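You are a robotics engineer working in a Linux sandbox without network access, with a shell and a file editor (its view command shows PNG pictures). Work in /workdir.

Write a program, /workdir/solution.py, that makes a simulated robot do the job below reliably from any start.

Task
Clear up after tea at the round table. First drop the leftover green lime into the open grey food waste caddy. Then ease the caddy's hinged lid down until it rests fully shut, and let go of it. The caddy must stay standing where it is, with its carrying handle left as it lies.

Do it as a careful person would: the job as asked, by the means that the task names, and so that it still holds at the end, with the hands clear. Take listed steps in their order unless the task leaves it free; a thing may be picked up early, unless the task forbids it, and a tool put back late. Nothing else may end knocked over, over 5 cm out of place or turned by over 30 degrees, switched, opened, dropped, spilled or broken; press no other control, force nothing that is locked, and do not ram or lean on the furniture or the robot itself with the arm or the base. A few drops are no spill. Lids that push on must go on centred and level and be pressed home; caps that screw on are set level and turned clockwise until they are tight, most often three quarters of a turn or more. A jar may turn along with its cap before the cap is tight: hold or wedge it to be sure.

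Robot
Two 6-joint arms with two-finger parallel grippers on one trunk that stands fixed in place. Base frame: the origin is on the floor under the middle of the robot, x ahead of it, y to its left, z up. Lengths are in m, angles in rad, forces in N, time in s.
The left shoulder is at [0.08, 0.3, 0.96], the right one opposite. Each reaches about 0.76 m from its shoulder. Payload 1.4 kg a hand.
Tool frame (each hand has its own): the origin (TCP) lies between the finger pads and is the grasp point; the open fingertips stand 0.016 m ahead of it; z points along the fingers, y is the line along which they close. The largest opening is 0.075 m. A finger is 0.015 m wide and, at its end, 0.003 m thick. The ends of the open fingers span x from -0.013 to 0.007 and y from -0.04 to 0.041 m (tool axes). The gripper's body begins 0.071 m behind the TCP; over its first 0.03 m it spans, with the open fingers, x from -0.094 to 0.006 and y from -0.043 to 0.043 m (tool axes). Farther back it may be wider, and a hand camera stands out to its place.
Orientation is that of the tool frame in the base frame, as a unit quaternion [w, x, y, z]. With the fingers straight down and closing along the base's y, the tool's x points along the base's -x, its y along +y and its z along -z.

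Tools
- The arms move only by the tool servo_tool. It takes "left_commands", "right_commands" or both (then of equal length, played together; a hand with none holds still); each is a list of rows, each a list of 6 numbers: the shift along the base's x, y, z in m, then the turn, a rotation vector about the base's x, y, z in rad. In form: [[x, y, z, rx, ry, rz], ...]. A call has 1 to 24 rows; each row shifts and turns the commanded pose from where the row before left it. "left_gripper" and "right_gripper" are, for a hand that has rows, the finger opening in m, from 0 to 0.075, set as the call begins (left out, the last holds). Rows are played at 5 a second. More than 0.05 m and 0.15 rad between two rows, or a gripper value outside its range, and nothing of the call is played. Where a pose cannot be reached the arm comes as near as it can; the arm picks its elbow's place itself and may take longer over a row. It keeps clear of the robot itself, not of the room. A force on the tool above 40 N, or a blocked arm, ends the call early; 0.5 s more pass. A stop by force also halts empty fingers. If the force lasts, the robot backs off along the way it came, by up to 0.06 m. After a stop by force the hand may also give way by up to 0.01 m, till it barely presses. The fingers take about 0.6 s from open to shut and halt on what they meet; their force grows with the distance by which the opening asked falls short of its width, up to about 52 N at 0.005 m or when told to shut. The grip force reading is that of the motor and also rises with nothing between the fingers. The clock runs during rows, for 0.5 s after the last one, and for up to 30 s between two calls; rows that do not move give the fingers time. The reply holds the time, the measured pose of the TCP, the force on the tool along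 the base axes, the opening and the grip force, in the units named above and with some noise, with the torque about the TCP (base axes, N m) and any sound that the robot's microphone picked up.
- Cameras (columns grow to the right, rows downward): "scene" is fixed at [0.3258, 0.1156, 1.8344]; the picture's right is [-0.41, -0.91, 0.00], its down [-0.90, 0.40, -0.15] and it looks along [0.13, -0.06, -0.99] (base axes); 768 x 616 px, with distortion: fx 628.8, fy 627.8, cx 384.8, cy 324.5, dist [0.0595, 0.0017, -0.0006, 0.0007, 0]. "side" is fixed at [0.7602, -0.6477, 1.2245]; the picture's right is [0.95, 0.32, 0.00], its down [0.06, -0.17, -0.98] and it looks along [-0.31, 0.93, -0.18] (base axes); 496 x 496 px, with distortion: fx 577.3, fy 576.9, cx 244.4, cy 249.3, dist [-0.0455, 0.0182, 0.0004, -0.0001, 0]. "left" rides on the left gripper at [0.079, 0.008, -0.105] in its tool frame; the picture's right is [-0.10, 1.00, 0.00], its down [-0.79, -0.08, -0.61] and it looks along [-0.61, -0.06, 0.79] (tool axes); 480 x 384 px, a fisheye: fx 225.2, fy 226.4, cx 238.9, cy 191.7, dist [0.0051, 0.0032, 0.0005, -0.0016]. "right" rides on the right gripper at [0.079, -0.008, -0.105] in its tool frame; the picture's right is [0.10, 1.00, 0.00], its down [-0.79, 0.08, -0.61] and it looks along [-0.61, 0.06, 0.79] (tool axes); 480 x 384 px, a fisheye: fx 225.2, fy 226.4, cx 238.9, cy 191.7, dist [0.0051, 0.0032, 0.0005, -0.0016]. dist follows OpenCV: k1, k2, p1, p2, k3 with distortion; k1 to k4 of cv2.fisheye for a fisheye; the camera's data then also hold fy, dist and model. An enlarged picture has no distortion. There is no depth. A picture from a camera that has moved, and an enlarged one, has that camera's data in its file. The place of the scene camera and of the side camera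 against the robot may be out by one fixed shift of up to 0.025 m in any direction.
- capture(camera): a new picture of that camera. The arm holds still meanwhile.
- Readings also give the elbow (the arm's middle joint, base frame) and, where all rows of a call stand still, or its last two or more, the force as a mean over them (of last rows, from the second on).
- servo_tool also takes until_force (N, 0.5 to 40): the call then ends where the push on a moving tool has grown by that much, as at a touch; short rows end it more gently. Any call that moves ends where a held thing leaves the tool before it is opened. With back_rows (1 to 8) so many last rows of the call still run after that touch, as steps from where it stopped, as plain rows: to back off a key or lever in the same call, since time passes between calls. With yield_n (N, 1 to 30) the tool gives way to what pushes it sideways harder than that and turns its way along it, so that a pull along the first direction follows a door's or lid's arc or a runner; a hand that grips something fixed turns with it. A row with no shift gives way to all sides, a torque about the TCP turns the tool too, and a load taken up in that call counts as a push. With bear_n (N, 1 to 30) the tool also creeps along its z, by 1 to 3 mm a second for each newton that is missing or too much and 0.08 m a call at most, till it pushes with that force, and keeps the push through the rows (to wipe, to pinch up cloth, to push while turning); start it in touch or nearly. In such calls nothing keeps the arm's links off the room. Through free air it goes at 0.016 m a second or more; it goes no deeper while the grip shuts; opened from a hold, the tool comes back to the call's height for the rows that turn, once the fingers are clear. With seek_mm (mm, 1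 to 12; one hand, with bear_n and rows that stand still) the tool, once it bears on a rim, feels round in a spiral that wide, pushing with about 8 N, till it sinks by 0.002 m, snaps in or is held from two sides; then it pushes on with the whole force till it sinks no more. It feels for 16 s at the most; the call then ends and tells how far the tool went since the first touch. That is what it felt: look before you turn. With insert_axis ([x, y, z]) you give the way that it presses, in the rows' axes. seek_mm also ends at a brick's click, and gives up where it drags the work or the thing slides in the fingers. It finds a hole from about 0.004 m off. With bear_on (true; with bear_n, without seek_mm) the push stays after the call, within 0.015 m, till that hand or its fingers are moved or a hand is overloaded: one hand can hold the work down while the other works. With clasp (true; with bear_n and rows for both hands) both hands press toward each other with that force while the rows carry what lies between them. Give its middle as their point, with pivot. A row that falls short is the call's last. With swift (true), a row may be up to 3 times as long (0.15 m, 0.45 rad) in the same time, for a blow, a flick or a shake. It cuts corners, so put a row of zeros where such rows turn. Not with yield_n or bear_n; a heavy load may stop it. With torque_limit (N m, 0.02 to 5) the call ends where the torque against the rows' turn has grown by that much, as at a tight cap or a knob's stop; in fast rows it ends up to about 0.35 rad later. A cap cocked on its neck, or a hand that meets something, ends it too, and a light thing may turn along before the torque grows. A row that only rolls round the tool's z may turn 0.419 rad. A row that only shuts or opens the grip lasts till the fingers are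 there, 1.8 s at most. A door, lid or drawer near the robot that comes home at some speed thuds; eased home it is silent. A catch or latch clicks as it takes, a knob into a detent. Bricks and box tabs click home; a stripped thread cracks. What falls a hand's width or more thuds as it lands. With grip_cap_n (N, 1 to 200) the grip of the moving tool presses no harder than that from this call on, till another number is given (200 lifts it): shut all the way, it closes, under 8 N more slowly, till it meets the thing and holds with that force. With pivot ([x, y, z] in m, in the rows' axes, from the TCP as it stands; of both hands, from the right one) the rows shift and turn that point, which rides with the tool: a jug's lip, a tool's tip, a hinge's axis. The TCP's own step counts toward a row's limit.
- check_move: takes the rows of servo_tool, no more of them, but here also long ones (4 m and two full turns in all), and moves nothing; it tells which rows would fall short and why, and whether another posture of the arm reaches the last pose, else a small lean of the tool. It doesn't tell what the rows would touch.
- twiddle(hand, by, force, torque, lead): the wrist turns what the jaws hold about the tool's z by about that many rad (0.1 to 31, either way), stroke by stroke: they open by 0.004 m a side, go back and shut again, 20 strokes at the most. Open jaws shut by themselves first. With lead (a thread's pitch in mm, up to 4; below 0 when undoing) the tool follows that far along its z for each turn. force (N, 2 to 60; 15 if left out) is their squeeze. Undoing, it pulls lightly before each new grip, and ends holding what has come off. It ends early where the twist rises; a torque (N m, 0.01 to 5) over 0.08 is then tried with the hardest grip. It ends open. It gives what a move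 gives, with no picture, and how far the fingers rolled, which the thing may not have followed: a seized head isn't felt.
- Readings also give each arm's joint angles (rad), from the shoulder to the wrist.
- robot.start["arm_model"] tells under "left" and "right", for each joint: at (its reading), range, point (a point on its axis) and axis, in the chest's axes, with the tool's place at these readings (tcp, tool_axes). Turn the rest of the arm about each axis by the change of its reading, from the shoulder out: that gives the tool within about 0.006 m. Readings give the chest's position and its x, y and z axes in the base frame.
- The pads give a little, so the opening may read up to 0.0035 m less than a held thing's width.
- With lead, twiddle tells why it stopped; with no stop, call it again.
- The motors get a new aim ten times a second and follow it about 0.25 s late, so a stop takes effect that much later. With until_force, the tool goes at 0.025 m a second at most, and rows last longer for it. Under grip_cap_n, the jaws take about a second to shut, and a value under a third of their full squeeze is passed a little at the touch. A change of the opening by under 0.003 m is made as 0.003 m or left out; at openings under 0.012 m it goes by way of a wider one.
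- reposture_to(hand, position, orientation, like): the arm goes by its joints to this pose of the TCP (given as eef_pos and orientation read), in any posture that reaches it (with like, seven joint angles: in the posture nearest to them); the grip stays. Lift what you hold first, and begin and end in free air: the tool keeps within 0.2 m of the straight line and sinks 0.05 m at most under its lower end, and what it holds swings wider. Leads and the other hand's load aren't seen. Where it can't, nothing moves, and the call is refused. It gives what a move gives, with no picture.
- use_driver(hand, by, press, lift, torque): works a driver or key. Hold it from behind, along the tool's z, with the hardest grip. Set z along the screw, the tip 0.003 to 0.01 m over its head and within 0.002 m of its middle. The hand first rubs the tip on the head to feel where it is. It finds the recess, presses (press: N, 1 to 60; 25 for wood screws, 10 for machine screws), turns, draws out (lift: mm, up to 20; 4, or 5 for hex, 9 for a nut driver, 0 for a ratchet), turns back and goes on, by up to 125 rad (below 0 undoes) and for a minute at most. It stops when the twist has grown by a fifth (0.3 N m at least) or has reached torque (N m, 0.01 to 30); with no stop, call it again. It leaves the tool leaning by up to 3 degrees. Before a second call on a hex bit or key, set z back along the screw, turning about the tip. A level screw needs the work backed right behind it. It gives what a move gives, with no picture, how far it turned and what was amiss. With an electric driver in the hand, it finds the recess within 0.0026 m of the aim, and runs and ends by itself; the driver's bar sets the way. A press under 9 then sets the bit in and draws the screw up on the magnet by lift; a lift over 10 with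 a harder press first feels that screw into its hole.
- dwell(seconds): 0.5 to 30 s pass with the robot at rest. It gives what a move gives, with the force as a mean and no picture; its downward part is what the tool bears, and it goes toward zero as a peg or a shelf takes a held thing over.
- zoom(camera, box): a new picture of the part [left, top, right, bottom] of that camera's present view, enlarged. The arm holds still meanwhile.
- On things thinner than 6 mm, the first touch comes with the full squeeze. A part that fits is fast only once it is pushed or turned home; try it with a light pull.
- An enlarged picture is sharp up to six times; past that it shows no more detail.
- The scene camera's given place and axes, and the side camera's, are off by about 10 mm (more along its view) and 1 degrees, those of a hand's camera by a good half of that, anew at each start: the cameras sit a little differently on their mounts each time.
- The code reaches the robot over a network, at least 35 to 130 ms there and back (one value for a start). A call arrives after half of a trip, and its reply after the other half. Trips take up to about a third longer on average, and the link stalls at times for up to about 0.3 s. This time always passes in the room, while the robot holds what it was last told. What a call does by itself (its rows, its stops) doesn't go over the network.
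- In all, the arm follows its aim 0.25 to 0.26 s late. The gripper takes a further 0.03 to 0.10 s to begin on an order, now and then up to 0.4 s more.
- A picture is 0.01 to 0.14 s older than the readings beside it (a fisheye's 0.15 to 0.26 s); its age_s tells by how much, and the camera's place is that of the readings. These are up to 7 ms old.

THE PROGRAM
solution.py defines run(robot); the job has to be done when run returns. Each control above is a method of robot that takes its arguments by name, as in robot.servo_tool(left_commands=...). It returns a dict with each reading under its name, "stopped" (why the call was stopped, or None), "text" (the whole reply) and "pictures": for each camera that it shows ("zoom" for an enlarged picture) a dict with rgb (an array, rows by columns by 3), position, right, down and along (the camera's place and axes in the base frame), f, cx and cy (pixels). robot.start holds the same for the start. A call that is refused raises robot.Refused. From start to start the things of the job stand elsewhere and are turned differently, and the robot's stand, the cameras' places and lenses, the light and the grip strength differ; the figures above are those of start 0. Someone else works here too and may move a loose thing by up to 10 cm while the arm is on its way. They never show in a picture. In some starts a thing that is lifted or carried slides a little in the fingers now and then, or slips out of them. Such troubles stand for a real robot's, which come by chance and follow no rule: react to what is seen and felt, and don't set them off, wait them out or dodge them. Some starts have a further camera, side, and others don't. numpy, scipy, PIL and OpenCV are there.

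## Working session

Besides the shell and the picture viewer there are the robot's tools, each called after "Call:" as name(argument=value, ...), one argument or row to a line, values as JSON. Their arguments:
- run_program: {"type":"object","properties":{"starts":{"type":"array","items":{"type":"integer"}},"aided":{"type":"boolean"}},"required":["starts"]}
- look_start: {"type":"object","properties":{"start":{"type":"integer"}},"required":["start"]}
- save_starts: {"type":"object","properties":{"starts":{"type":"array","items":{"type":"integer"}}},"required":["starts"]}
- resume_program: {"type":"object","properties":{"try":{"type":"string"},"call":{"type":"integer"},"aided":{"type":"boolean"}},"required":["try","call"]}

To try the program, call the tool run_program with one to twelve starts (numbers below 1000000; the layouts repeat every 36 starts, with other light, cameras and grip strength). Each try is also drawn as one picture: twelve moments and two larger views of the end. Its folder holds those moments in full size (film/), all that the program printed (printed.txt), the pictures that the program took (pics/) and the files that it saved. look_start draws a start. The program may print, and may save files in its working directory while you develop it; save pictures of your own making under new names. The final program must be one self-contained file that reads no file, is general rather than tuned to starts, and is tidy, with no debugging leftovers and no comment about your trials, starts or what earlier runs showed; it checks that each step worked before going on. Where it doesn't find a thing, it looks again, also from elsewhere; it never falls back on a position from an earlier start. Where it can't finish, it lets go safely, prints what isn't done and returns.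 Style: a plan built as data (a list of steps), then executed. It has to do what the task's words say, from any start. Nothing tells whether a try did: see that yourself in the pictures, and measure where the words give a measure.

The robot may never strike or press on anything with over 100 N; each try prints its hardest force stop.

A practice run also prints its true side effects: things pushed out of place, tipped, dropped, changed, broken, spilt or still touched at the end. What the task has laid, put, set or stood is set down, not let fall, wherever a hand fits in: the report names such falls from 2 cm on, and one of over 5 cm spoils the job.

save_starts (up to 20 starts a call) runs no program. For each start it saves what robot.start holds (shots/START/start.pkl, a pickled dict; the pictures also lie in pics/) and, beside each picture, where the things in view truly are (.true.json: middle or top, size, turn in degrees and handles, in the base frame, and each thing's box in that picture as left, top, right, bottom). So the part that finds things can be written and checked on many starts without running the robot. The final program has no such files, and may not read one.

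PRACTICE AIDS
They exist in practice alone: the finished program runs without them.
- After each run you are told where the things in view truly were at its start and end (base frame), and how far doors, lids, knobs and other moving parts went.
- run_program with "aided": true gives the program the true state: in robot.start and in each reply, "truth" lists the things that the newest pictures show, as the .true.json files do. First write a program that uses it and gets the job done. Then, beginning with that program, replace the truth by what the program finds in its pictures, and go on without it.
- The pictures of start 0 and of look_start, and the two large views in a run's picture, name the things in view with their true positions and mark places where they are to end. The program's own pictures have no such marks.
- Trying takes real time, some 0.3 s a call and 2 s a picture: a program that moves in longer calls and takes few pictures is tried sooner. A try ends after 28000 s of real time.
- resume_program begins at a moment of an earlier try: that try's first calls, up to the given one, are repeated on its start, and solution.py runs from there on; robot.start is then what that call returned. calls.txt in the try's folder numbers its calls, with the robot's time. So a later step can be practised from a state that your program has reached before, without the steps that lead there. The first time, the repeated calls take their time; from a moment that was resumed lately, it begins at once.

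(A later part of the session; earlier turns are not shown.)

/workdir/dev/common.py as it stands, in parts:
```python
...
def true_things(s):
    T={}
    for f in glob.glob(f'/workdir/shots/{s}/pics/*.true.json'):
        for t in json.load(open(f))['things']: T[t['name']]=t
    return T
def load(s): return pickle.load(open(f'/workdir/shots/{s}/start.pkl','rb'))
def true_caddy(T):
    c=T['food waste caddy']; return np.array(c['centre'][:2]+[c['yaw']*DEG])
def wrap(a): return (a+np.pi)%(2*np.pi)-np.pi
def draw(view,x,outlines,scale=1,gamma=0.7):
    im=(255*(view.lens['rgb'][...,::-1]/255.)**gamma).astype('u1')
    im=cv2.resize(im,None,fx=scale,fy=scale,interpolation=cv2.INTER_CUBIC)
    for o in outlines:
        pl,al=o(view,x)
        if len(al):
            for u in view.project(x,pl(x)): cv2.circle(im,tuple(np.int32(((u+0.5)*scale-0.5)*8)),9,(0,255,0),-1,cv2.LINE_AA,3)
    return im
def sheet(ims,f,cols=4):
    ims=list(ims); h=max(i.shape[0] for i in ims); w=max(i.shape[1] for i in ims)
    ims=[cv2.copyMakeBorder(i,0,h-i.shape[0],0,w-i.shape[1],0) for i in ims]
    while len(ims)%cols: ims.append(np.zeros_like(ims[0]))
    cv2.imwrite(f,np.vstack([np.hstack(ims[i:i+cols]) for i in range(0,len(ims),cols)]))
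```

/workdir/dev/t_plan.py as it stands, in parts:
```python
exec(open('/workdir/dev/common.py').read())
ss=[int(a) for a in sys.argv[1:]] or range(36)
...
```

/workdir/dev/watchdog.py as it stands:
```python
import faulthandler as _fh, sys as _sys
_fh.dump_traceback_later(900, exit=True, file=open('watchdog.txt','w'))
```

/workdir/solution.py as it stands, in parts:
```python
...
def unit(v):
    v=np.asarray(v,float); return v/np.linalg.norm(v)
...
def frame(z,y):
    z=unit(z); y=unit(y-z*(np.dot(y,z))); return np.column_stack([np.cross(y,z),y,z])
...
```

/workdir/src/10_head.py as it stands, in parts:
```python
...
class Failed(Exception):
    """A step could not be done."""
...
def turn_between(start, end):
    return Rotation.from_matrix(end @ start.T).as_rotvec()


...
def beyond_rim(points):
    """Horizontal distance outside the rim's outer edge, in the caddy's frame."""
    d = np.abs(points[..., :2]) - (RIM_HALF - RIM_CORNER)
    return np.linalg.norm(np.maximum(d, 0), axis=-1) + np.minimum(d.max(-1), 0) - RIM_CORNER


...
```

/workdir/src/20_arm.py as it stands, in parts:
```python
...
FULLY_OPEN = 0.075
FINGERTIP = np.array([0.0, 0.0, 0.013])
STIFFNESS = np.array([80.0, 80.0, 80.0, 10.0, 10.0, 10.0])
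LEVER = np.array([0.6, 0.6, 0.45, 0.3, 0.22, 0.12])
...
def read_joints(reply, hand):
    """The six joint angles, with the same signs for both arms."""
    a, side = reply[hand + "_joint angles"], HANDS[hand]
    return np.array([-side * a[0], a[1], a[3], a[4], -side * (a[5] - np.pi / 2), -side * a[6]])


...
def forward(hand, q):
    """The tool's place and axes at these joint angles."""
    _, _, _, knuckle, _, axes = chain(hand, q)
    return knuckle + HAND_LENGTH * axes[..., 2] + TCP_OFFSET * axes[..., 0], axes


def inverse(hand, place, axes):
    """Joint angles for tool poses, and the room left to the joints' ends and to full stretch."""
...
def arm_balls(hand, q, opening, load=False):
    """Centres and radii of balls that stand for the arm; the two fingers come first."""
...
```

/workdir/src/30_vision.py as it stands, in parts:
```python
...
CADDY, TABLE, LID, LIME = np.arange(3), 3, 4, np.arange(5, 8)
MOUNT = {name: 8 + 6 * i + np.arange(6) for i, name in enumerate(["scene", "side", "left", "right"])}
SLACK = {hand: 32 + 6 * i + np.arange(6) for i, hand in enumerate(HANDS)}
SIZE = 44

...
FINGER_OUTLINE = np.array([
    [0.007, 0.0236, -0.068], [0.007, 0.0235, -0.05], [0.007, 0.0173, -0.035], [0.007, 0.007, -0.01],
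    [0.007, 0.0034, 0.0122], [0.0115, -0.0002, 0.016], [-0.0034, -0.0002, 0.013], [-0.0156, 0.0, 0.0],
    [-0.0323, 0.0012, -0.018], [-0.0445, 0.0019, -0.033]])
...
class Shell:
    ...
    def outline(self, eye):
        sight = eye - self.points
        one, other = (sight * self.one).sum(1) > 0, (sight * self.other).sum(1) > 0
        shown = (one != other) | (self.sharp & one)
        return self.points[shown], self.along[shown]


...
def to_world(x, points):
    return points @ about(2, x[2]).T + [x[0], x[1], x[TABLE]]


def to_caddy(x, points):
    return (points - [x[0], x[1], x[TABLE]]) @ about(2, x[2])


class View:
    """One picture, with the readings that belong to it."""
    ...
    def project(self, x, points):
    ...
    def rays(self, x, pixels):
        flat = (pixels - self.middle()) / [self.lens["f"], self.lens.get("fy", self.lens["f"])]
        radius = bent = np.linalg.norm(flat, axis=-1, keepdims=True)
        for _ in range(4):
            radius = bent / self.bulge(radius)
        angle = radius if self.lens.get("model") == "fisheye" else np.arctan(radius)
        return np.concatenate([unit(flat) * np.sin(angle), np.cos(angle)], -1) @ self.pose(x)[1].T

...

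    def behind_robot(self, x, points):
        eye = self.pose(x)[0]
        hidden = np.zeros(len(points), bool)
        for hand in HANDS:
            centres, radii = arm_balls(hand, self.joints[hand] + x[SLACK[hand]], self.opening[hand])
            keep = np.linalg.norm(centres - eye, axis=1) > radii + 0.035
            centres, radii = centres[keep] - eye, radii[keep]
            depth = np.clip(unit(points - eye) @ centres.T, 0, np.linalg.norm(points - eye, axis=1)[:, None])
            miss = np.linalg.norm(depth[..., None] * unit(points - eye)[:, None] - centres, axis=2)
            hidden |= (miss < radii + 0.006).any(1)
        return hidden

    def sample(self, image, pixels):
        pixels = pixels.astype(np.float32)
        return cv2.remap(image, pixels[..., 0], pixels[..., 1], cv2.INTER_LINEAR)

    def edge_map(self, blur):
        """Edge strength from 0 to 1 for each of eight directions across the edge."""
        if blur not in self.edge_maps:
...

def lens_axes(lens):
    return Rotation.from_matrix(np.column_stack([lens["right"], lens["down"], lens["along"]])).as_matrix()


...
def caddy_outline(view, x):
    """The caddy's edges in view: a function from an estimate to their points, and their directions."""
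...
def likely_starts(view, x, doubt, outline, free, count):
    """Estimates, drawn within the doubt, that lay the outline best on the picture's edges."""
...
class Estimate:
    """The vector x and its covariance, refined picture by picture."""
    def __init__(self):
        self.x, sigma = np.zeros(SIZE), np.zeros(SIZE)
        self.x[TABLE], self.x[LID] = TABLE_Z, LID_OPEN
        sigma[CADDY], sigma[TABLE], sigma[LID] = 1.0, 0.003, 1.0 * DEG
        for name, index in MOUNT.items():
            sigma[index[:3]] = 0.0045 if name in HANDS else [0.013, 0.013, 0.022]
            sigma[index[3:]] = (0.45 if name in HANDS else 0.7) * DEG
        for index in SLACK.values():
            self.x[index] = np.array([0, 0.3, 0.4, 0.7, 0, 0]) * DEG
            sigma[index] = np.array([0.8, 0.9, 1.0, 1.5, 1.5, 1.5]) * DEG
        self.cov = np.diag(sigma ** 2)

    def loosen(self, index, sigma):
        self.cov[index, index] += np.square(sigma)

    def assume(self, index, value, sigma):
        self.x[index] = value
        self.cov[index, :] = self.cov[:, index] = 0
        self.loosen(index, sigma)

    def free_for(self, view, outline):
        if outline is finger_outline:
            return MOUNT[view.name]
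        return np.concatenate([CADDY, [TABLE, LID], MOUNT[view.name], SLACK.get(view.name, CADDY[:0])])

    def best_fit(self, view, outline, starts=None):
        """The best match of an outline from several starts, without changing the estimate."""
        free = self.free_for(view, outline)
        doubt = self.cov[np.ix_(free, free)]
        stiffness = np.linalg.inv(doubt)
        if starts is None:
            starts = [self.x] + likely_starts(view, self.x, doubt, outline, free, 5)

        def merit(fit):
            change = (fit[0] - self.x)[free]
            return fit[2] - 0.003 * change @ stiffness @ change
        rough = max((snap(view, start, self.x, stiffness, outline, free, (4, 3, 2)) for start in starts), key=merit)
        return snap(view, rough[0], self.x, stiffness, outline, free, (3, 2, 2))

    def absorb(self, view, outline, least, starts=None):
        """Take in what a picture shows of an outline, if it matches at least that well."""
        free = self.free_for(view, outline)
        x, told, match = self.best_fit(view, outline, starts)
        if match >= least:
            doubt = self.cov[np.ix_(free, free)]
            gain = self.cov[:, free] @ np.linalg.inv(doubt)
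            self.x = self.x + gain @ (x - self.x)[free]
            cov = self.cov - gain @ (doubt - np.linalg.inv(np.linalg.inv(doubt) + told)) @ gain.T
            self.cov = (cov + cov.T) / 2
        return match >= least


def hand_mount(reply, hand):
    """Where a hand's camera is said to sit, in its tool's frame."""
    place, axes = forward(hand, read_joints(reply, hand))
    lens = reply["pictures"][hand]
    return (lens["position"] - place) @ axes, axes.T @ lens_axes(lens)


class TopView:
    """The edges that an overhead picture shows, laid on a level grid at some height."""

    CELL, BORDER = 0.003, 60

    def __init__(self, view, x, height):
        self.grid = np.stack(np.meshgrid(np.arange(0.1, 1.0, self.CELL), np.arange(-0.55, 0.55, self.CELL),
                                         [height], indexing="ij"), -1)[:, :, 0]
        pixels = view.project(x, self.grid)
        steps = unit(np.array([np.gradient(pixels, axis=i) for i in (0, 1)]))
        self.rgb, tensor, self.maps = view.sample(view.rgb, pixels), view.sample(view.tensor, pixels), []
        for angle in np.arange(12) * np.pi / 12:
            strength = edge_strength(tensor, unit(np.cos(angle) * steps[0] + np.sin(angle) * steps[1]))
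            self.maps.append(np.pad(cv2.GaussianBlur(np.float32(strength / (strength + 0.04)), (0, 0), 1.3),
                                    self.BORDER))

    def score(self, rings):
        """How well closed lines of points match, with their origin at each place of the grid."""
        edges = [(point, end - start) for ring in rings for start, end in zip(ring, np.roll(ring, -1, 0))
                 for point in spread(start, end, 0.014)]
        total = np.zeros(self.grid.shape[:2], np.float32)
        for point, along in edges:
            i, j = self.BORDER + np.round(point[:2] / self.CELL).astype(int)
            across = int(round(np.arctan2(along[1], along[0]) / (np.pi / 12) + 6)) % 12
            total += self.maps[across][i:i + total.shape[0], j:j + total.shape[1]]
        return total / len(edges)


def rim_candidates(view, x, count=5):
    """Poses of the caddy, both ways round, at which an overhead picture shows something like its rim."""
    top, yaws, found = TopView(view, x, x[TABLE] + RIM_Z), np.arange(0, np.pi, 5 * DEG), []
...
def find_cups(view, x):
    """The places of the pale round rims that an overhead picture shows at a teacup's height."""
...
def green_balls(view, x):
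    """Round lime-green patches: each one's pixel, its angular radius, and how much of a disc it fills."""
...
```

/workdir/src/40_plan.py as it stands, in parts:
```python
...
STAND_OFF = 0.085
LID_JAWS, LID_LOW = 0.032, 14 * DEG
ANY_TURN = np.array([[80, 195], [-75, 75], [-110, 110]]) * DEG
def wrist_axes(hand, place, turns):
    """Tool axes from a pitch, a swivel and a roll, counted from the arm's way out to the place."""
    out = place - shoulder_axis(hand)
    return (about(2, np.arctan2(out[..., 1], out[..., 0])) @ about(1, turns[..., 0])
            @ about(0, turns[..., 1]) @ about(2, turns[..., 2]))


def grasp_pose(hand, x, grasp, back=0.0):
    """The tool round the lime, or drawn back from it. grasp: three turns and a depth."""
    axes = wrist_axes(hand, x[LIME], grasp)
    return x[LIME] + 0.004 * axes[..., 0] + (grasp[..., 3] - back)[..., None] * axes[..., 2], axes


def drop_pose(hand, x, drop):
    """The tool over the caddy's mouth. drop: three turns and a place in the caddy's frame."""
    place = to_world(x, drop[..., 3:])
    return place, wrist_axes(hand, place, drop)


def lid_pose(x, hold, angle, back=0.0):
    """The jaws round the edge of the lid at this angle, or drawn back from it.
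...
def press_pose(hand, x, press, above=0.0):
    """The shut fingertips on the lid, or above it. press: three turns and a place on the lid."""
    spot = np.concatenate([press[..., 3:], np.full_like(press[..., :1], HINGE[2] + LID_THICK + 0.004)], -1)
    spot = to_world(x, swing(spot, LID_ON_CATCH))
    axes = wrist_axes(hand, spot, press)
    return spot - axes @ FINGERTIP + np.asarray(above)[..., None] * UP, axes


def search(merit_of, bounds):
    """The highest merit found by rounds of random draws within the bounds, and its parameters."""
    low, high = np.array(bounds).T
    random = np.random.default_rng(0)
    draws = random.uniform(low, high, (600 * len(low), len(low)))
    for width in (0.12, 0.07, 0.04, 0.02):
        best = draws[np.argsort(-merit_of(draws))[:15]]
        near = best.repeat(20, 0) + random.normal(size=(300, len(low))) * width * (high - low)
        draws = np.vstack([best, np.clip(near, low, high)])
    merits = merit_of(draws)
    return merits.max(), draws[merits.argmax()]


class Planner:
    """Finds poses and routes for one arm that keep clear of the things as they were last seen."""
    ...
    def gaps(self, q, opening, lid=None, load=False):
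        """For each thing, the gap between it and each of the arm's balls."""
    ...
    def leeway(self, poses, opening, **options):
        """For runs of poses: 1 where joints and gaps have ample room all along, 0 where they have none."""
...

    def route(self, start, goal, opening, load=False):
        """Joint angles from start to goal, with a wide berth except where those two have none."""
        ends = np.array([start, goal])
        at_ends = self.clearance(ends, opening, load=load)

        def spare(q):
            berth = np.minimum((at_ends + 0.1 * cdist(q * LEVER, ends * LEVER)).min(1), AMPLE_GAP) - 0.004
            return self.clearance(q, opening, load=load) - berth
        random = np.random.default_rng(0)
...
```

```bash
cd /workdir; python - <<'E'
s=open('src/30_vision.py').read()
s=s.replace('''enumerate(["scene", "side", "left", "right"])}
SLACK = {hand: 32 + 6 * i + np.arange(6) for i, hand in enumerate(HANDS)}
SIZE = 44''','''enumerate(["scene", *HANDS])}
SLACK = {hand: 26 + 6 * i + np.arange(6) for i, hand in enumerate(HANDS)}
SIZE = 38''')
s=s.replace('''        self.x[TABLE], self.x[LID] = TABLE_Z, LID_OPEN
        sigma[CADDY], sigma[TABLE], sigma[LID] = 1.0, 0.003, 1.0 * DEG
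''','''        self.x[0], self.x[TABLE], self.x[LID] = 0.55, TABLE_Z, LID_OPEN
        sigma[CADDY], sigma[TABLE], sigma[LID], sigma[LIME] = 1.0, 0.003, 1.0 * DEG, 1.0
''')
s=s.replace('''        def merit(fit):
            change = (fit[0] - self.x)[free]
            return fit[2] - 0.003 * change @ stiffness @ change
''','''        def merit(fit):
            change = (fit[0] - self.x)[free]
            return fit[2] - 0.003 * change @ stiffness @ change
''')
s=s.replace('''        return match >= least


def hand_mount''','''        return match >= least

    def observe(self, predict, value, sigma):
        """Take in a measurement, given how it follows from the vector."""
        expected = predict(self.x)
        slopes = np.array([predict(y) - expected for y in self.x + 1e-6 * np.eye(SIZE)]).T / 1e-6
        gain = self.cov @ slopes.T @ np.linalg.inv(slopes @ self.cov @ slopes.T + np.diag(np.square(sigma)))
        self.x = self.x + gain @ (value - expected)
        cov = self.cov - gain @ slopes @ self.cov
        self.cov = (cov + cov.T) / 2

    def spot_caddy(self, view):
        """Search a whole picture from above for the caddy."""
        def evidence(fit):
            return (fit[2] - 0.35) * len(caddy_outline(view, fit[0])[1])
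        fits = []
        for pose in rim_candidates(view, self.x):
            self.assume(CADDY, pose, [0.1, 0.1, 1.0])
            fits.append(self.best_fit(view, caddy_outline, [self.x]))
        best = max(fits, key=evidence)[0]
        self.assume(CADDY, best[CADDY], [0.015, 0.015, 0.03])
        starts = [best] + likely_starts(view, self.x, self.doubt(view, caddy_outline), caddy_outline,
                                        self.free_for(view, caddy_outline), 8)
        self.loosen(CADDY, [0.1, 0.1, 1.0])
        return self.absorb(view, caddy_outline, 0.5, starts)

    def spot_lime(self, view):
        """Search a picture for a green ball of the lime's size at the table's height."""
        eye = view.pose(self.x)[0]
        for pixel, radius, filled in sorted(green_balls(view, self.x), key=lambda ball: -ball[2]):
            ray = view.rays(self.x, pixel)
            far = (self.x[TABLE] + LIME_Z - eye[2]) / min(ray[2], -0.01)
            place = eye + far * ray
            inside = beyond_rim(to_caddy(self.x, place)) < -0.02
            whole = filled > 0.55 and 0.78 < radius * far / LIME_RADIUS < 1.25
            if (whole or inside and 0.4 < radius * far / LIME_RADIUS < 1.25) and 0.2 < place[0] < 1 and abs(place[1]) < 0.5:
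                error = radius * (0.05 if filled > 0.78 else 0.2)
                self.assume(LIME, place, 0.1)
                self.observe(lambda y: np.array([*view.project(y, y[LIME]), y[LIME[2]] - y[TABLE],
                                                 LIME_RADIUS / np.linalg.norm(y[LIME] - view.pose(y)[0])]),
                             [*pixel, LIME_Z, radius], [error * view.lens["f"]] * 2 + [0.002, 1.2 * error])
                return True
        return False


def hand_mount''')
s=s.replace('''    def best_fit(self, view, outline, starts=None):
        """The best match of an outline from several starts, without changing the estimate."""
        free = self.free_for(view, outline)
        doubt = self.cov[np.ix_(free, free)]
''','''    def doubt(self, view, outline):
        free = self.free_for(view, outline)
        return self.cov[np.ix_(free, free)]

    def best_fit(self, view, outline, starts=None):
        """The best match of an outline from several starts, without changing the estimate."""
        free, doubt = self.free_for(view, outline), self.doubt(view, outline)
''')
s=s.replace('''        free = self.free_for(view, outline)
        x, told, match = self.best_fit(view, outline, starts)
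        if match >= least:
            doubt = self.cov[np.ix_(free, free)]
''','''        free, doubt = self.free_for(view, outline), self.doubt(view, outline)
        x, told, match = self.best_fit(view, outline, starts)
        if match >= least:
''')
open('src/30_vision.py','w').write(s)
E
cat > dev/t_scene.py <<'E'
exec(open('dev/common.py').read())
ss=[int(a) for a in sys.argv[1:]] or range(36)
_bf=Estimate.best_fit; last=[0]
def bf(self,*a,**k):
    r=_bf(self,*a,**k); last[0]=r[2]; return r
Estimate.best_fit=bf
errs=[];ims=[]
for s in ss:
    d=load(s); T=true_things(s); t=time.time(); E=Estimate(); v=View('scene',d); L=np.array(T['lime']['centre'])
    def err():
        e=E.x[:3]-true_caddy(T); e[2]=wrap(e[2]); return e*[1000,1000,1/DEG]
    ok=E.spot_caddy(v); line='%d %s %.2f %s'%(s,ok,last[0],err().round()); e0=err()
    for h in HANDS:
        w=View(h,d,hand_mount(d,h)); E.absorb(w,finger_outline,0.45); n=len(caddy_outline(w,E.x)[1]); ok=E.absorb(w,caddy_outline,0.45)
        line+=' | %s n%d %.2f %s'%(h[0],n,last[0],err().round()); ims.append(cv2.putText(draw(w,E.x,[caddy_outline],1,0.6),'%d %.2f'%(s,last[0]),(5,25),0,0.8,(255,255,0),2))
    ok=E.spot_lime(v); errs.append(np.r_[e0,err(),(E.x[LIME]-L)*1000])
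    print(line,'lime',ok,errs[-1][6:].round(),'%.1fs'%(time.time()-t),flush=True)
print(np.mean(errs,0),np.std(errs,0)); pickle.dump(ims,open('/tmp/ims.pkl','wb'))
E
timeout 550 python dev/t_scene.py
```

```text
0 True 0.73 [19.  9.  0.] | l n82 0.55 [14.  1. -0.] | r n119 0.43 [14.  1. -0.] lime True [15.  0.  4.] 3.6s
1 True 0.73 [  9. -19.  -1.] | l n118 0.64 [-10. -11.  -1.] | r n132 0.47 [-10.  -5.  -1.] lime True [-8. -2.  2.] 3.0s
2 True 0.71 [-7. -6. -1.] | l n129 0.67 [-6. -6. -1.] | r n122 0.67 [ 2.  2. -0.] lime True [0. 2. 2.] 3.6s
3 True 0.75 [-31.  12.   0.] | l n72 0.62 [-30.  11.   0.] | r n149 0.59 [-10.   8.   0.] lime True [-15.   9.   4.] 3.0s
4 True 0.75 [ -1. -13.  -0.] | l n124 0.76 [-18.  -5.  -1.] | r n160 0.73 [-11.  -2.  -0.] lime True [-10.   0.   3.] 3.0s
5 True 0.77 [-0. 36.  0.] | l n124 0.38 [-0. 36.  0.] | r n159 0.75 [-5.  4. -0.] lime True [-7.  5.  2.] 3.1s
6 True 0.72 [-7. -5. -2.] | l n92 0.56 [-16.  -2.  -2.] | r n127 0.64 [-12.  -3.  -2.] lime True [-7.  1.  2.] 3.1s
7 True 0.71 [-10.  10.   0.] | l n141 0.69 [-8. -4. -0.] | r n135 0.73 [-2. -3.  0.] lime True [-4. -2.  4.] 3.2s
8 True 0.68 [-12.   4.  -0.] | l n120 0.70 [-19.  -0.  -0.] | r n122 0.67 [-15.   0.  -0.] lime True [-15.   1.   2.] 3.0s
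9 True 0.69 [-17.   7.  -1.] | l n119 0.58 [-2. -4. -1.] | r n185 0.67 [-1. -6. -1.] lime True [-2. -1.  4.] 2.7s
10 True 0.68 [  2. -14.  -2.] | l n91 0.47 [-3. -5. -2.] | r n167 0.72 [-4. -1. -1.] lime True [-4.  2.  2.] 3.5s
11 True 0.73 [-19. -15.   0.] | l n113 0.45 [-17.  -4.   0.] | r n182 0.56 [-9.  0.  1.] lime True [-12.  -1.   3.] 3.1s
12 True 0.76 [-17.  -8.   1.] | l n100 0.76 [-15.   0.   0.] | r n154 0.64 [-4.  1.  1.] lime True [-6. -2.  3.] 2.8s
13 True 0.76 [ 6. -4.  1.] | l n111 0.60 [-5. -2.  1.] | r n139 0.73 [-6.  2.  1.] lime True [-6.  3.  2.] 2.8s
14 True 0.82 [16. 12. -0.] | l n78 0.57 [ 3.  9. -0.] | r n155 0.73 [-1.  2. -0.] lime True [0. 4. 3.] 3.2s
15 True 0.74 [33. 18. -0.] | l n101 0.55 [13. 11. -0.] | r n127 0.65 [17.  2. -1.] lime True [21.  7.  4.] 3.3s
16 True 0.73 [-17.   4.  -0.] | l n110 0.61 [-21.   9.  -0.] | r n65 0.35 [-21.   9.  -0.] lime True [-24.  11.   3.] 3.1s
17 True 0.63 [-2.  2. -0.] | l n79 0.62 [  9. -16.  -1.] | r n125 0.63 [  9. -13.  -1.] lime True [  9. -13.   2.] 3.1s
18 True 0.72 [-2. -4. -0.] | l n114 0.59 [-9.  0. -0.] | r n132 0.49 [-9. -3. -0.] lime True [-12.  -3.   2.] 2.9s
19 True 0.78 [-2. 18.  1.] | l n122 0.70 [-1.  3.  1.] | r n171 0.65 [2. 6. 1.] lime True [2. 3. 3.] 3.5s
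20 True 0.69 [ -0. -12.   1.] | l n162 0.80 [ 2. -6.  1.] | r n123 0.72 [-2. -4.  1.] lime True [ 0. -6.  3.] 2.9s
21 True 0.70 [ 7. -5.  0.] | l n115 0.68 [-2.  1.  0.] | r n103 0.56 [-2.  3.  0.] lime True [-2.  5.  3.] 3.4s
22 True 0.67 [-19.  10.   1.] | l n127 0.72 [-12.   8.   1.] | r n85 0.69 [-10.   8.   1.] lime True [-10.   8.   3.] 2.9s
23 True 0.73 [13.  2. -0.] | l n116 0.64 [-1. -0. -0.] | r n132 0.67 [-6. -6. -1.] lime True [-5. -7.  2.] 4.1s
24 True 0.74 [25. -5.  1.] | l n150 0.53 [25.  3.  1.] | r n129 0.62 [24.  3.  1.] lime True [23.  0.  3.] 2.9s
25 True 0.64 [-2. -7. -1.] | l n74 0.54 [-4.  2. -1.] | r n124 0.63 [-4.  3. -1.] lime True [-3.  2.  3.] 3.8s
26 True 0.69 [-9.  4. -0.] | l n125 0.52 [-7. -2. -0.] | r n86 0.41 [-7. -2. -0.] lime True [-9. -4.  3.] 3.5s
27 True 0.68 [-25.  -6.  -1.] | l n144 0.58 [-24. -12.  -1.] | r n129 0.60 [-18.  -8.  -1.] lime True [-20.  -4.   3.] 3.0s
28 True 0.71 [-9. 13. -0.] | l n97 0.66 [-0.  4. -0.] | r n128 0.68 [-6.  1. -0.] lime True [-6. -1.  3.] 3.1s
29 True 0.65 [ 1. 16.  1.] | l n60 0.83 [-2. 12.  1.] | r n133 0.65 [4. 4. 0.] lime True [0. 3. 3.] 3.0s
30 True 0.78 [17. 13. -0.] | l n113 0.61 [-11.   9.  -0.] | r n81 0.50 [-14.   8.  -1.] lime True [-8. 13.  2.] 2.8s
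31 True 0.66 [11. -6. -1.] | l n104 0.77 [-3. -6. -1.] | r n118 0.71 [-7.  1. -1.] lime True [-2.  3.  2.] 3.2s
32 True 0.82 [10. 14. -0.] | l n50 0.76 [ 8. 10. -0.] | r n34 0.56 [ 2. -3. -0.] lime True [ 3. -1.  3.] 2.8s
33 True 0.77 [32.  5. -0.] | l n132 0.61 [24.  8. -0.] | r n151 0.65 [ 9.  2. -1.] lime True [12.  4.  2.] 3.0s
34 True 0.73 [ 0. 11. -0.] | l n154 0.62 [-4.  4.  0.] | r n171 0.71 [-3.  3.  0.] lime True [-3.  1.  3.] 3.7s
35 True 0.76 [ 3. 29. -0.] | l n142 0.72 [-8.  3.  0.] | r n127 0.68 [-9.  4.  0.] lime True [-9.  9.  2.] 3.8s
[-0.213  3.311 -0.129 -3.482  0.467 -0.191 -3.417  1.441  2.73 ] [14.814 12.304  0.755  9.301  4.758  0.735  9.814  5.139  0.61 ]
```

```bash
cd /workdir; timeout 100 python - <<'E'
exec(open('dev/common.py').read())
ims=pickle.load(open('/tmp/ims.pkl','rb'))
sheet([ims[i] for i in (1,10,33,53,22,20,3,37,48,50,61,30)],'dev/a.png',4)
E
```

```text
(no output)
```

View /workdir/dev/a.png

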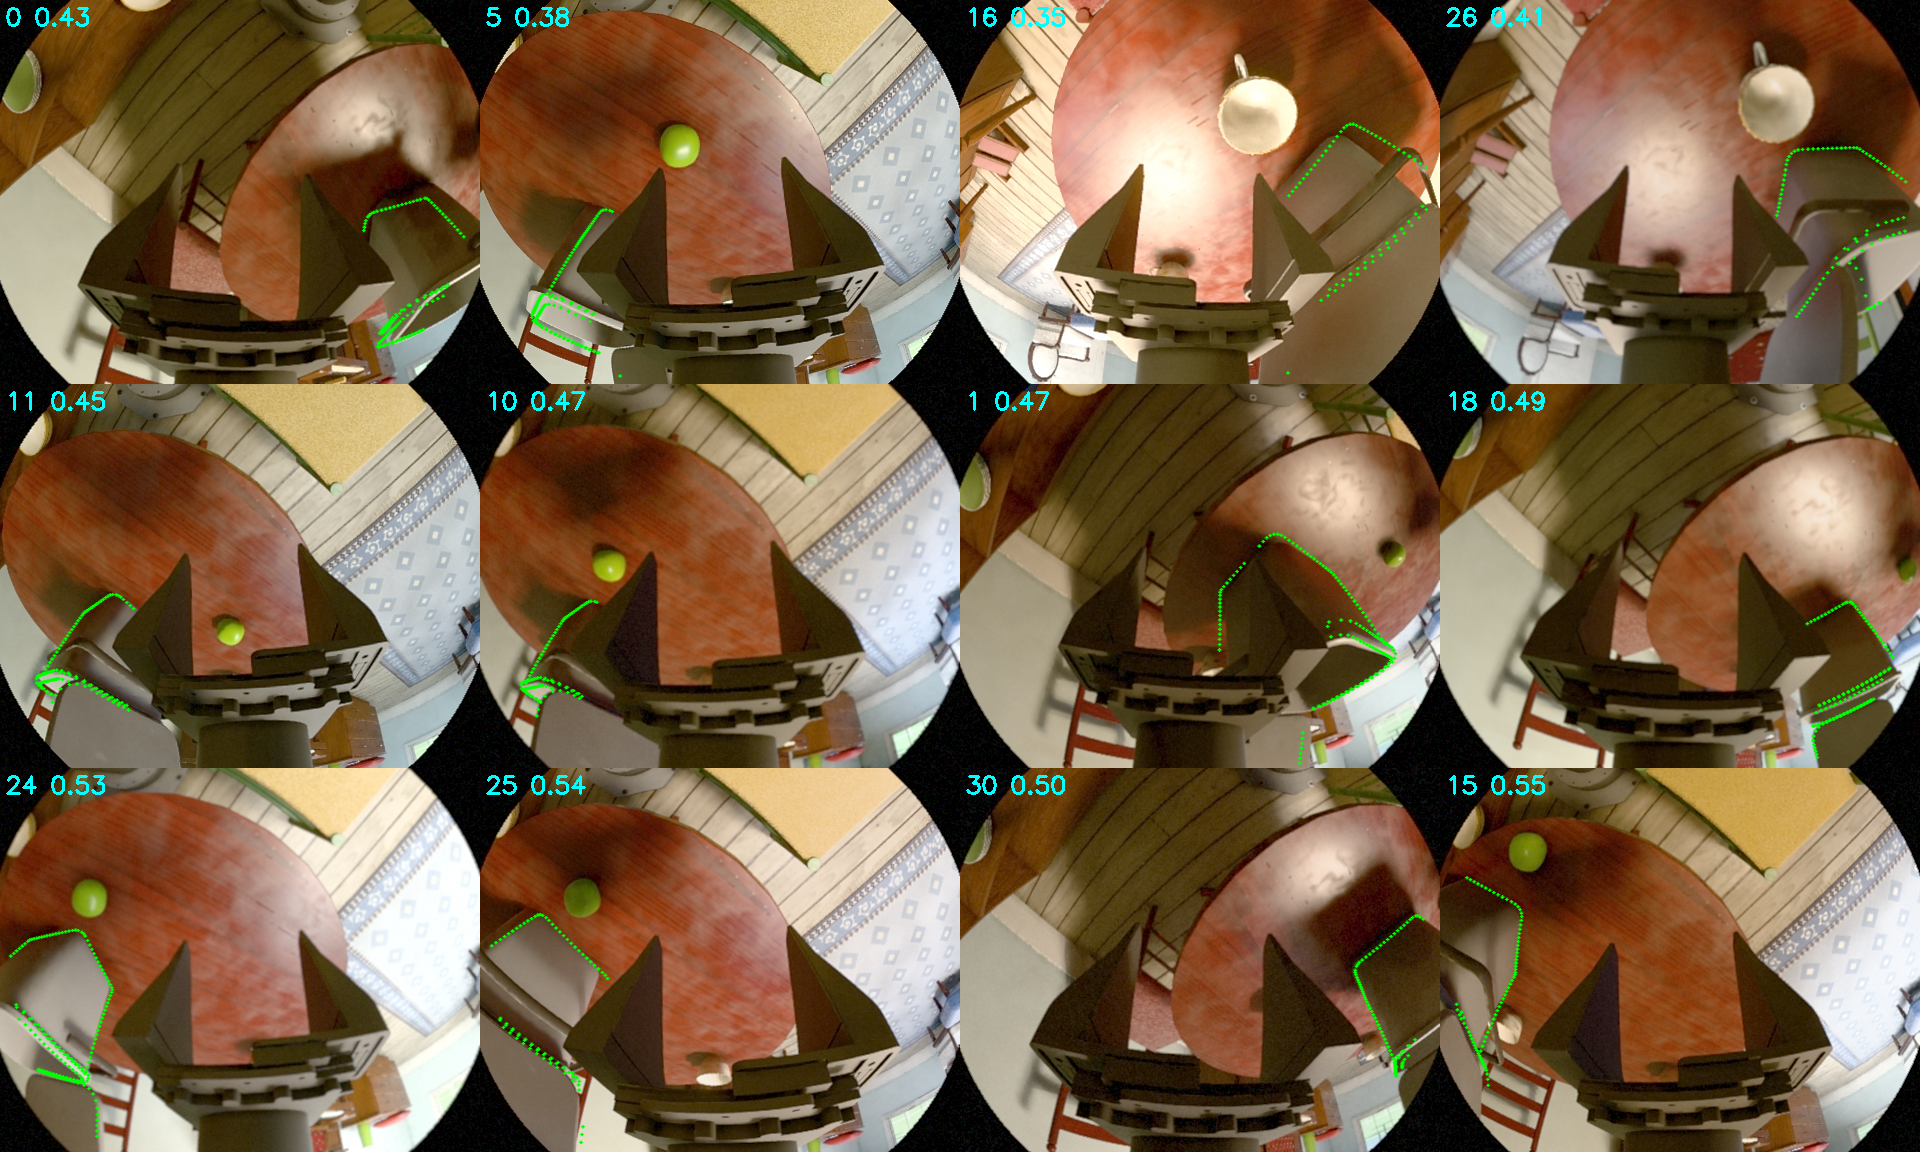

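```bash
cd /workdir; python - <<'E'
s=open('src/30_vision.py').read()
a=s.index("    def behind_robot"); b=s.index("    def sample")
s=s[:a]+'''    def behind_robot(self, x, points):
        eye, hidden = self.pose(x)[0], np.zeros(len(points), bool)
        for hand in HANDS:
            q = self.joints[hand] + x[SLACK[hand]]
            if hand == self.name:
                place, axes = forward(hand, q)
                mask = np.zeros(self.rgb.shape[:2], np.uint8)
                for part in hand_parts(self.opening[hand]):
                    cv2.fillConvexPoly(mask, cv2.convexHull(np.int32(self.project(x, place + part @ axes.T))), 1)
                hidden |= self.sample(cv2.dilate(mask, np.ones((9, 9))), self.project(x, points)[None])[0] > 0
            else:
                centres, radii = arm_balls(hand, q, self.opening[hand])
                sight = unit(points - eye)
                depth = np.clip(sight @ (centres - eye).T, 0, np.linalg.norm(points - eye, axis=1)[:, None])
                hidden |= (np.linalg.norm(eye + depth[..., None] * sight[:, None] - centres, axis=2) < radii + 0.008).any(1)
        return hidden

'''+s[b:]
s=s.replace('''def lens_axes(lens):''','''def hand_parts(opening):
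    """Corners of the convex parts of a hand that its own camera sees: two fingers, body and motor."""
    def box(*sides):
        return np.stack(np.meshgrid(*[np.linspace(*side, 3) for side in sides]), -1).reshape(-1, 3)
    finger = np.vstack([FINGER_OUTLINE, box((-0.09, 0.007), (0, 0.024), (-0.068, -0.068))]) + [0, opening / 2, 0]
    return [finger, finger * [1, -1, 1], box((-0.094, 0.006), (-0.045, 0.045), (-0.1, -0.066)),
            box((-0.07, -0.02), (-0.028, 0.028), (-0.19, -0.1))]


def lens_axes(lens):''')
open('src/30_vision.py','w').write(s)
s=open('src/40_plan.py').read()
s=s.replace('''def search(merit_of''','''def lookout_pose(hand, x, lookout):
    """The tool with its camera at a place. lookout: three turns and that place in the caddy's frame."""
    eye = to_world(x, lookout[..., 3:])
    axes = wrist_axes(hand, eye, lookout)
    return eye - axes @ CAMERA, axes


def search(merit_of''')
s=s.replace('''    def route(self''','''    def lookout(self, eye, target):
        def merit(draws):
            poses = lookout_pose(self.hand, self.x, draws[:, None])
            sight = np.einsum("ni,nij->nj", unit(to_world(self.x, target) - to_world(self.x, draws[:, 3:])), poses[1][:, 0])
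            return self.leeway(poses, FULLY_OPEN) - (sight - [-0.2, 0, 1]) ** 2 @ [3, 0.7, 1]
        return search(merit, [*ANY_TURN, *(np.array(eye)[:, None] + [[-0.04, 0.04], [-0.04, 0.04], [-0.1, 0.1]])])

    def route(self''')
open('src/40_plan.py','w').write(s)
s=open('src/20_arm.py').read()
s=s.replace("FINGERTIP = np.array([0.0, 0.0, 0.013])\n","FINGERTIP, CAMERA = np.array([0.0, 0.0, 0.013]), np.array([0.079, 0.0, -0.105])\n")
open('src/20_arm.py','w').write(s)
E
cat > src/50_job.py <<'E'
# ---------------------------------------------------------------- looking and moving

GRIP_FORCE, LIME_WIDTHS = 25, (0.034, 0.064)
# Places for a hand's camera and what it looks at, in the caddy's frame.
HIGH_LOOKOUTS = [([-0.22, y, 0.5], [0, 0, 0.15]) for y in (0.2, -0.2)]
LIME_LOOKOUTS = [([0, -0.01, 0.36], [0, 0, 0])] + [
    ([0.25 * x, 0.28 * y, 0.3], [0.2 * x, 0.2 * y, 0]) for x, y in [(-1, 0), (0, 1), (1, 0), (0, -1)]]


class Job:
    """The robot, and what is known so far."""

    def __init__(self, robot):
        self.robot, self.reading, self.estimate = robot, robot.start, Estimate()
        self.home = {hand: read_joints(robot.start, hand) for hand in HANDS}
        self.last_look, self.mounts, self.cups = dict(self.home), {}, []
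        self.lime_lies = self.carrying = self.clicked = self.thudded = False
        self.hand, self.hold = None, None

    @property
    def x(self):
        return self.estimate.x

    def call(self, control, **arguments):
        self.reading = control(**arguments)
        heard = str(self.reading.get("heard"))
        self.clicked, self.thudded = self.clicked or "click" in heard, self.thudded or "thud" in heard
        return self.reading

    def joints(self, hand):
        return read_joints(self.reading, hand) + self.x[SLACK[hand]]

    def opening(self, hand):
        return self.reading[hand + "_opening"]

    def look(self, camera):
        reply = self.call(self.robot.capture, camera=camera)
        if camera in HANDS:
            q = read_joints(reply, camera)
            self.estimate.loosen(SLACK[camera], 0.12 * DEG + 0.005 * np.abs(q - self.last_look[camera]).max())
            self.last_look[camera] = q
            self.mounts.setdefault(camera, hand_mount(reply, camera))
        return View(camera, reply, self.mounts.get(camera))

    def check_caddy(self, view):
        """Refine the estimate by the caddy's outline in a picture, and tell whether it matched."""
        self.estimate.loosen(CADDY, [0.001, 0.001, 0.004])
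        return self.estimate.absorb(view, caddy_outline, 0.42)

    def look_around(self, spot, lookouts):
        """Look from above, then with a hand's camera from each lookout, until spot finds its thing."""
        if spot(self.look("scene")):
            return True
        for eye, target in lookouts:
            try:
                hand, lookout = self.choose(lambda planner: planner.lookout(eye, np.array(target)))
                self.take_over(hand)
                self.travel(hand, lookout_pose(hand, self.x, lookout))
            except Failed:
                continue
            if spot(self.look(hand)) or spot(self.look("scene")):
                return True
        return False

    def planner(self, hand, other_at_home=False):
        other = next(name for name in HANDS if name != hand)
        q = self.home[other] + self.x[SLACK[other]] if other_at_home else self.joints(other)
        return Planner(hand, self.x, self.cups, arm_balls(other, q, FULLY_OPEN), self.lime_lies)

    def choose(self, plan):
        """The hand that does something best, with a leaning to the one in use, and its parameters."""
        plans = {hand: plan(self.planner(hand, other_at_home=True)) for hand in HANDS}
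        hand = max(HANDS, key=lambda name: plans[name][0] + 0.1 * (name == self.hand))
        if plans[hand][0] < 0:
            raise Failed("neither hand gets there without touching something")
        return hand, plans[hand][1]

    def take_over(self, hand):
        """Make this the hand in use; the other one goes back to where it began."""
        if self.hand not in (None, hand):
            self.travel(self.hand, forward(self.hand, self.home[self.hand] + self.x[SLACK[self.hand]]))
        self.hand = hand

    def play(self, hand, path, step=0.03, rest=1, **options):
        """Shift the commanded pose as along these joint angles, in rows no longer than step."""
        fine = np.vstack([np.linspace(start, end, 30) for start, end in zip(path, path[1:])])
        places, axes = forward(hand, fine)
        work = np.cumsum(np.maximum(np.linalg.norm(np.diff(places, axis=0), axis=1) / step,
                                    np.linalg.norm(turn_between(axes[:-1], axes[1:]), axis=1) / (3.6 * step)) + 1e-9)
        marks = np.cumsum([0, 0.5] + [1] * int(work[-1]) + [0.5])
        places, axes = forward(hand, np.column_stack(
            [np.interp(marks / marks[-1] * work[-1], np.append(0, work), angles) for angles in fine.T]))
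        rows = np.hstack([np.diff(places, axis=0), turn_between(axes[:-1], axes[1:])]).tolist() + [[0.0] * 6] * rest
        for part in np.array_split(rows, (len(rows) + 23) // 24):
            self.call(self.robot.servo_tool, **{hand + "_commands": part.tolist()}, **options)
            if self.carrying and not LIME_WIDTHS[0] < self.opening(hand) < LIME_WIDTHS[1]:
                raise Failed("the lime is not in the fingers")
            if self.reading["stopped"]:
                raise Failed(f"the {hand} arm was stopped: {self.reading['stopped']}")

    def move(self, hand, joints, step=0.03, within=None):
        """Go through these true joint angles, then correct until the tool is that near the last."""
        path = np.atleast_2d(joints) - self.x[SLACK[hand]]
        self.play(hand, [read_joints(self.reading, hand), *path], step)
        for _ in range(3 if within else 0):
            now = read_joints(self.reading, hand)
            places, axes = forward(hand, np.array([now, path[-1]]))
            if np.linalg.norm(places[1] - places[0]) < within and np.linalg.norm(turn_between(*axes)) < 2 * DEG:
                break
            self.play(hand, [now, now + 0.8 * (path[-1] - now)], step)

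    def follow(self, hand, poses, step=0.012, within=None):
        self.move(hand, inverse(hand, *poses)[0], step, within)

    def travel(self, hand, pose, within=None):
        route = self.planner(hand).route(self.joints(hand), inverse(hand, *pose)[0], self.opening(hand), self.carrying)
        self.move(hand, route[1:], within=within)

    def draw_back(self, hand, distance):
        place, axes = forward(hand, self.joints(hand))
        self.follow(hand, (place - np.linspace(0, distance, 4)[1:, None] * axes[:, 2], axes))

    def set_jaws(self, hand, opening, rows=4):
        self.call(self.robot.servo_tool, grip_cap_n=GRIP_FORCE,
                  **{hand + "_commands": [[0.0] * 6] * rows, hand + "_gripper": opening})


E
cat > src/60_steps.py <<'E'
# ---------------------------------------------------------------- the steps

def survey(job):
    """Find the caddy and the cups, and tie the hands' cameras in."""
    views = [job.look(hand) for hand in HANDS]
    for view in views:
        job.estimate.absorb(view, finger_outline, 0.45)
    if not job.look_around(job.estimate.spot_caddy, HIGH_LOOKOUTS):
        raise Failed("the caddy is not in sight")
    for view in views:
        job.check_caddy(view)
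    job.cups = find_cups(job.look("scene"), job.x)


def lime_is_inside(job):
    return beyond_rim(to_caddy(job.x, job.x[LIME])) < -0.02


def find_lime(job):
    job.lime_lies = job.look_around(job.estimate.spot_lime, LIME_LOOKOUTS)
    if not job.lime_lies:
        raise Failed("the lime is not in sight")


def lime_stayed(job):
    """Measure the lime with the hand's camera, and tell whether it still lies about where it did."""
    before, view = job.x[LIME], job.look(job.hand)
    job.check_caddy(view)
    if not job.estimate.spot_lime(view):
        job.draw_back(job.hand, 0.04)
        find_lime(job)
        return False
    return np.linalg.norm(job.x[LIME] - before) < 0.03


def pick_up_lime(job):
    def grasp_and_drop(planner):
        merit, grasp = planner.grasp()
        return min(merit, planner.drop()[0] + 0.1), grasp

    find_lime(job)
    for _ in range(5):
        if lime_is_inside(job):
            return
        hand, grasp = job.choose(grasp_and_drop)
        job.take_over(hand)
        job.travel(hand, grasp_pose(hand, job.x, grasp, STAND_OFF))
        if not lime_stayed(job):
            continue
        job.follow(hand, grasp_pose(hand, job.x, grasp, np.array([STAND_OFF - 0.01, 0.04])), within=0.004)
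        if not lime_stayed(job):
            job.draw_back(hand, 0.04)
            continue
        job.follow(hand, grasp_pose(hand, job.x, grasp, np.array([0.035, 0.0])), step=0.008, within=0.003)
        job.set_jaws(hand, 0.0, rows=7)
        job.carrying, job.lime_lies = True, False
        job.draw_back(hand, STAND_OFF)
        return
    raise Failed("the lime keeps moving away")


def drop_lime(job):
    if lime_is_inside(job):
        return
    merit, drop = job.planner(job.hand).drop()
    if merit < 0:
        raise Failed("the hand cannot get over the caddy")
    job.travel(job.hand, drop_pose(job.hand, job.x, drop), within=0.008)
    job.carrying = job.thudded = False
    job.set_jaws(job.hand, FULLY_OPEN, rows=7)


def check_lime(job):
    find_lime(job)
    if not lime_is_inside(job):
        raise Failed("the lime lies outside the caddy")


def take_lid(job):
    """Put the jaws loosely round the edge of the open lid."""
    hand, job.hold = job.choose(Planner.hold)
    job.take_over(hand)
    job.travel(hand, lid_pose(job.x, job.hold, job.x[LID], STAND_OFF))
    seen = job.check_caddy(job.look(hand))
    job.follow(hand, lid_pose(job.x, job.hold, job.x[LID], np.array([STAND_OFF - 0.01, 0.045])), within=0.004)
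    if not job.check_caddy(job.look(hand)) and not seen:
        raise Failed("the hand's camera does not show the lid where it should be")
    job.follow(hand, lid_pose(job.x, job.hold, job.x[LID], np.array([0.04, 0.0])), within=0.002)
    job.set_jaws(hand, LID_JAWS)


def ease_lid(job):
    """Tip the lid over, carry it down on the lower finger, and slide that out just above the rim."""
    hand, angle = job.hand, job.x[LID]
    for goal, step in [(60 * DEG, 0.008), (30 * DEG, 0.012), (LID_LOW, 0.008)]:
        job.follow(hand, lid_pose(job.x, job.hold, np.linspace(angle, goal, 7)[1:]), step)
        angle = goal
        job.estimate.assume(LID, job.planner(hand).lid_on_finger(job.joints(hand), LID_JAWS), 1.5 * DEG)
        job.check_caddy(job.look(hand))
    angles = np.linspace(angle, LID_ON_CATCH, 40)
    joints = inverse(hand, *lid_pose(job.x, job.hold, angles))[0]
    above_rim = job.planner(hand).gaps(joints, LID_JAWS)["body"].min(1) > 0.002
    job.move(hand, joints[:max(1, np.cumprod(above_rim).sum())], step=0.004, within=0.002)
    job.draw_back(hand, 0.05)
    job.estimate.assume(LID, LID_ON_CATCH, 1.5 * DEG)


def press_lid(job):
    """Press on the lid's front with shut fingers, harder and harder, until its catch clicks."""
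    if job.clicked:
        return
    hand, press = job.choose(Planner.press)
    job.take_over(hand)
    job.set_jaws(hand, 0.0)
    job.travel(hand, press_pose(hand, job.x, press, 0.04))
    job.check_caddy(job.look(hand))
    job.follow(hand, press_pose(hand, job.x, press, np.array([0.035, 0.0])), step=0.008)
    q, pushed = read_joints(job.reading, hand), 0.0
    places, axes = forward(hand, q + 1e-4 * np.vstack([np.zeros(6), np.eye(6)]))
    heights = (places + axes @ FINGERTIP)[:, 2]
    give = (heights[0] - heights[1:]) / 1e-4 / STIFFNESS
    for force in [*range(2, 12), *range(12, 32, 2)]:
        job.play(hand, [q + pushed * give, q + force * give], step=0.006, rest=0)
        pushed = force
        if job.clicked:
            break
    job.play(hand, [q + pushed * give, q], rest=0)
    job.follow(hand, press_pose(hand, job.x, press, np.array([0.02, 0.05])))
    if not job.clicked:
        raise Failed("the lid's catch did not click")
    job.estimate.assume(LID, 0.0, 1.0 * DEG)


def clear_hands(job):
    job.take_over(None)
    if not job.check_caddy(job.look("scene")):
        raise Failed("the caddy does not look shut")


PLAN = [
    ("find the caddy", survey),
    ("pick up the lime", pick_up_lime),
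    ("drop the lime into the caddy", drop_lime),
    ("see that the lime is in the caddy", check_lime),
    ("take the lid's edge", take_lid),
    ("ease the lid down", ease_lid),
    ("press the lid home", press_lid),
    ("take the hands clear", clear_hands),
]


def run(robot):
    job = Job(robot)
    for name, step in PLAN:
        try:
            step(job)
        except (Failed, robot.Refused) as trouble:
            print(f"Could not {name}: {trouble}.")
            return
        print(f"Done: {name}.")
E
python - <<'E'
s=open('/workdir/src/40_plan.py').read()
s=s.replace('''    def route(self''','''    def lid_on_finger(self, q, opening):
        """The angle at which the lid rests on the lower finger."""
        local = to_caddy(self.x, forward(self.hand, q)[0]) - HINGE
        angles = np.arctan2(local[2], -local[1]) - np.linspace(2, 12, 41) * DEG
        free = self.gaps(np.tile(q, (len(angles), 1)), opening, angles)["lid"].min(1) > 0
        return max(angles[np.cumprod(free).sum() - 1] if free[0] else angles[10], LID_ON_CATCH)

    def route(self''')
open('/workdir/src/40_plan.py','w').write(s)
E
cat > dev/debug.py <<'E'


# ---- practice instrumentation
import time as _time, pickle as _pickle
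np.set_printoptions(precision=3, suppress=True, linewidth=200)
_LOG = open('log.txt', 'w'); _N = [0]; _REC = []
def _log(*a): print(*a, file=_LOG, flush=True)
def _truth(r): return {t['name']: t for t in r.get('truth', [])}
_call = Job.call
def _c(self, control, **a):
    r = _call(self, control, **a); _N[0] += 1; T = _truth(r); h = self.hand or 'left'
    rows = a.get(h + '_commands')
    _log(_N[0], 't%.1f' % r['clock'], a.get('camera') or ('rows%d d%s' % (len(rows), (np.sum(rows, 0)[:3] * 1000).round()) if rows else list(a)), h[0], np.array(r[h + '_eef_pos']), 'op', r[h + '_opening'], 'F', r[h + '_wrist_force'],
         'lid', T.get('food waste caddy lid', {}).get('now'), T.get('food waste caddy', {}).get('centre', ''), T.get('lime', {}).get('centre', ''), r.get('heard') or '', r['stopped'] or '', 'SHORT' if 'short' in r['text'] else '')
    return r
Job.call = _c
_bf = Estimate.best_fit; _last = [None]
def _b(self, *a, **k):
    _last[0] = _bf(self, *a, **k); return _last[0]
Estimate.best_fit = _b
_ab = Estimate.absorb
def _a(self, view, outline, least, starts=None):
    x0, c0 = self.x.copy(), self.cov.copy(); ok = _ab(self, view, outline, least, starts); x = _last[0][0]; sh = ''
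    if view.name in HANDS:
        tcp = lambda y: to_caddy(y, forward(view.name, view.joints[view.name] + y[SLACK[view.name]])[0])
        J = np.array([tcp(y) - tcp(self.x) for y in self.x + 1e-6 * np.eye(SIZE)]).T / 1e-6
        sh = 'tcp in caddy %s shift %s sd %s' % ((tcp(self.x) * 1000).round(), ((tcp(x) - tcp(x0)) * 1000).round(1), (np.sqrt(np.diag(J @ self.cov @ J.T)) * 1000).round(1))
    pl, al = outline(view, x)
    _log('   fit', view.name, outline.__name__[:5], ok, 'match %.2f n %d lid %.1f' % (_last[0][2], len(al), x[LID] / DEG), sh)
    if outline is caddy_outline:
        im = (255 * (np.asarray(view.lens['rgb'])[..., ::-1] / 255.) ** 0.7).astype('u1')
        if len(al):
            for u in view.project(x, pl(x)): cv2.circle(im, tuple(np.int32(u * 8)), 8, (0, 255, 0) if ok else (0, 0, 255), -1, cv2.LINE_AA, 3)
        cv2.putText(im, '%d %.2f' % (_N[0], _last[0][2]), (5, 22), 0, 0.7, (255, 255, 0), 2); cv2.imwrite('fit_%03d_%s.jpg' % (_N[0], view.name), im)
    return ok
Estimate.absorb = _a
_sl = Estimate.spot_lime
def _s(self, view):
    ok = _sl(self, view); _log('   lime', view.name, ok, self.x[LIME], [(round(b[1], 3), round(b[2], 2)) for b in green_balls(view, self.x)][:4]); return ok
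Estimate.spot_lime = _s
_ch = Job.choose
def _h(self, plan):
    def p(planner):
        out = plan(planner); _log('   plan', planner.hand, '%.2f' % out[0], out[1]); return out
    return _ch(self, p)
Job.choose = _h
_print = print
def print(*a, **k):
    _print(*a, **k)
    if 'file' not in k: _print('##', *a, file=_LOG, flush=True)
E
cat > dev/build.sh <<'E'
#!/bin/bash
cd /workdir
if [ "$1" = final ]; then cat src/[0-9]*.py > solution.py; else cat dev/watchdog.py src/[0-9]*.py dev/debug.py $1 > solution.py; fi
python -c "import ast;ast.parse(open('solution.py').read())"
E
chmod +x dev/build.sh; for f in src/*.py; do echo $f; tail -c 60 $f | xxd | tail -1; done; grep -n "def \|^class " src/30_vision.py | tail -12
```

```text
src/10_head.py
src/20_arm.py
src/30_vision.py
src/40_plan.py
src/50_job.py
src/60_steps.py
316:    def absorb(self, view, outline, least, starts=None):
327:    def observe(self, predict, value, sigma):
336:    def spot_caddy(self, view):
338:        def evidence(fit):
351:    def spot_lime(self, view):
370:def hand_mount(reply, hand):
377:class TopView:
382:    def __init__(self, view, x, height):
393:    def score(self, rings):
405:def rim_candidates(view, x, count=5):
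416:def find_cups(view, x):
430:def green_balls(view, x):bash: xxd: command not found
bash: xxd: command not found
bash: xxd: command not found
bash: xxd: command not found
bash: xxd: command not found
bash: xxd: command not found
```

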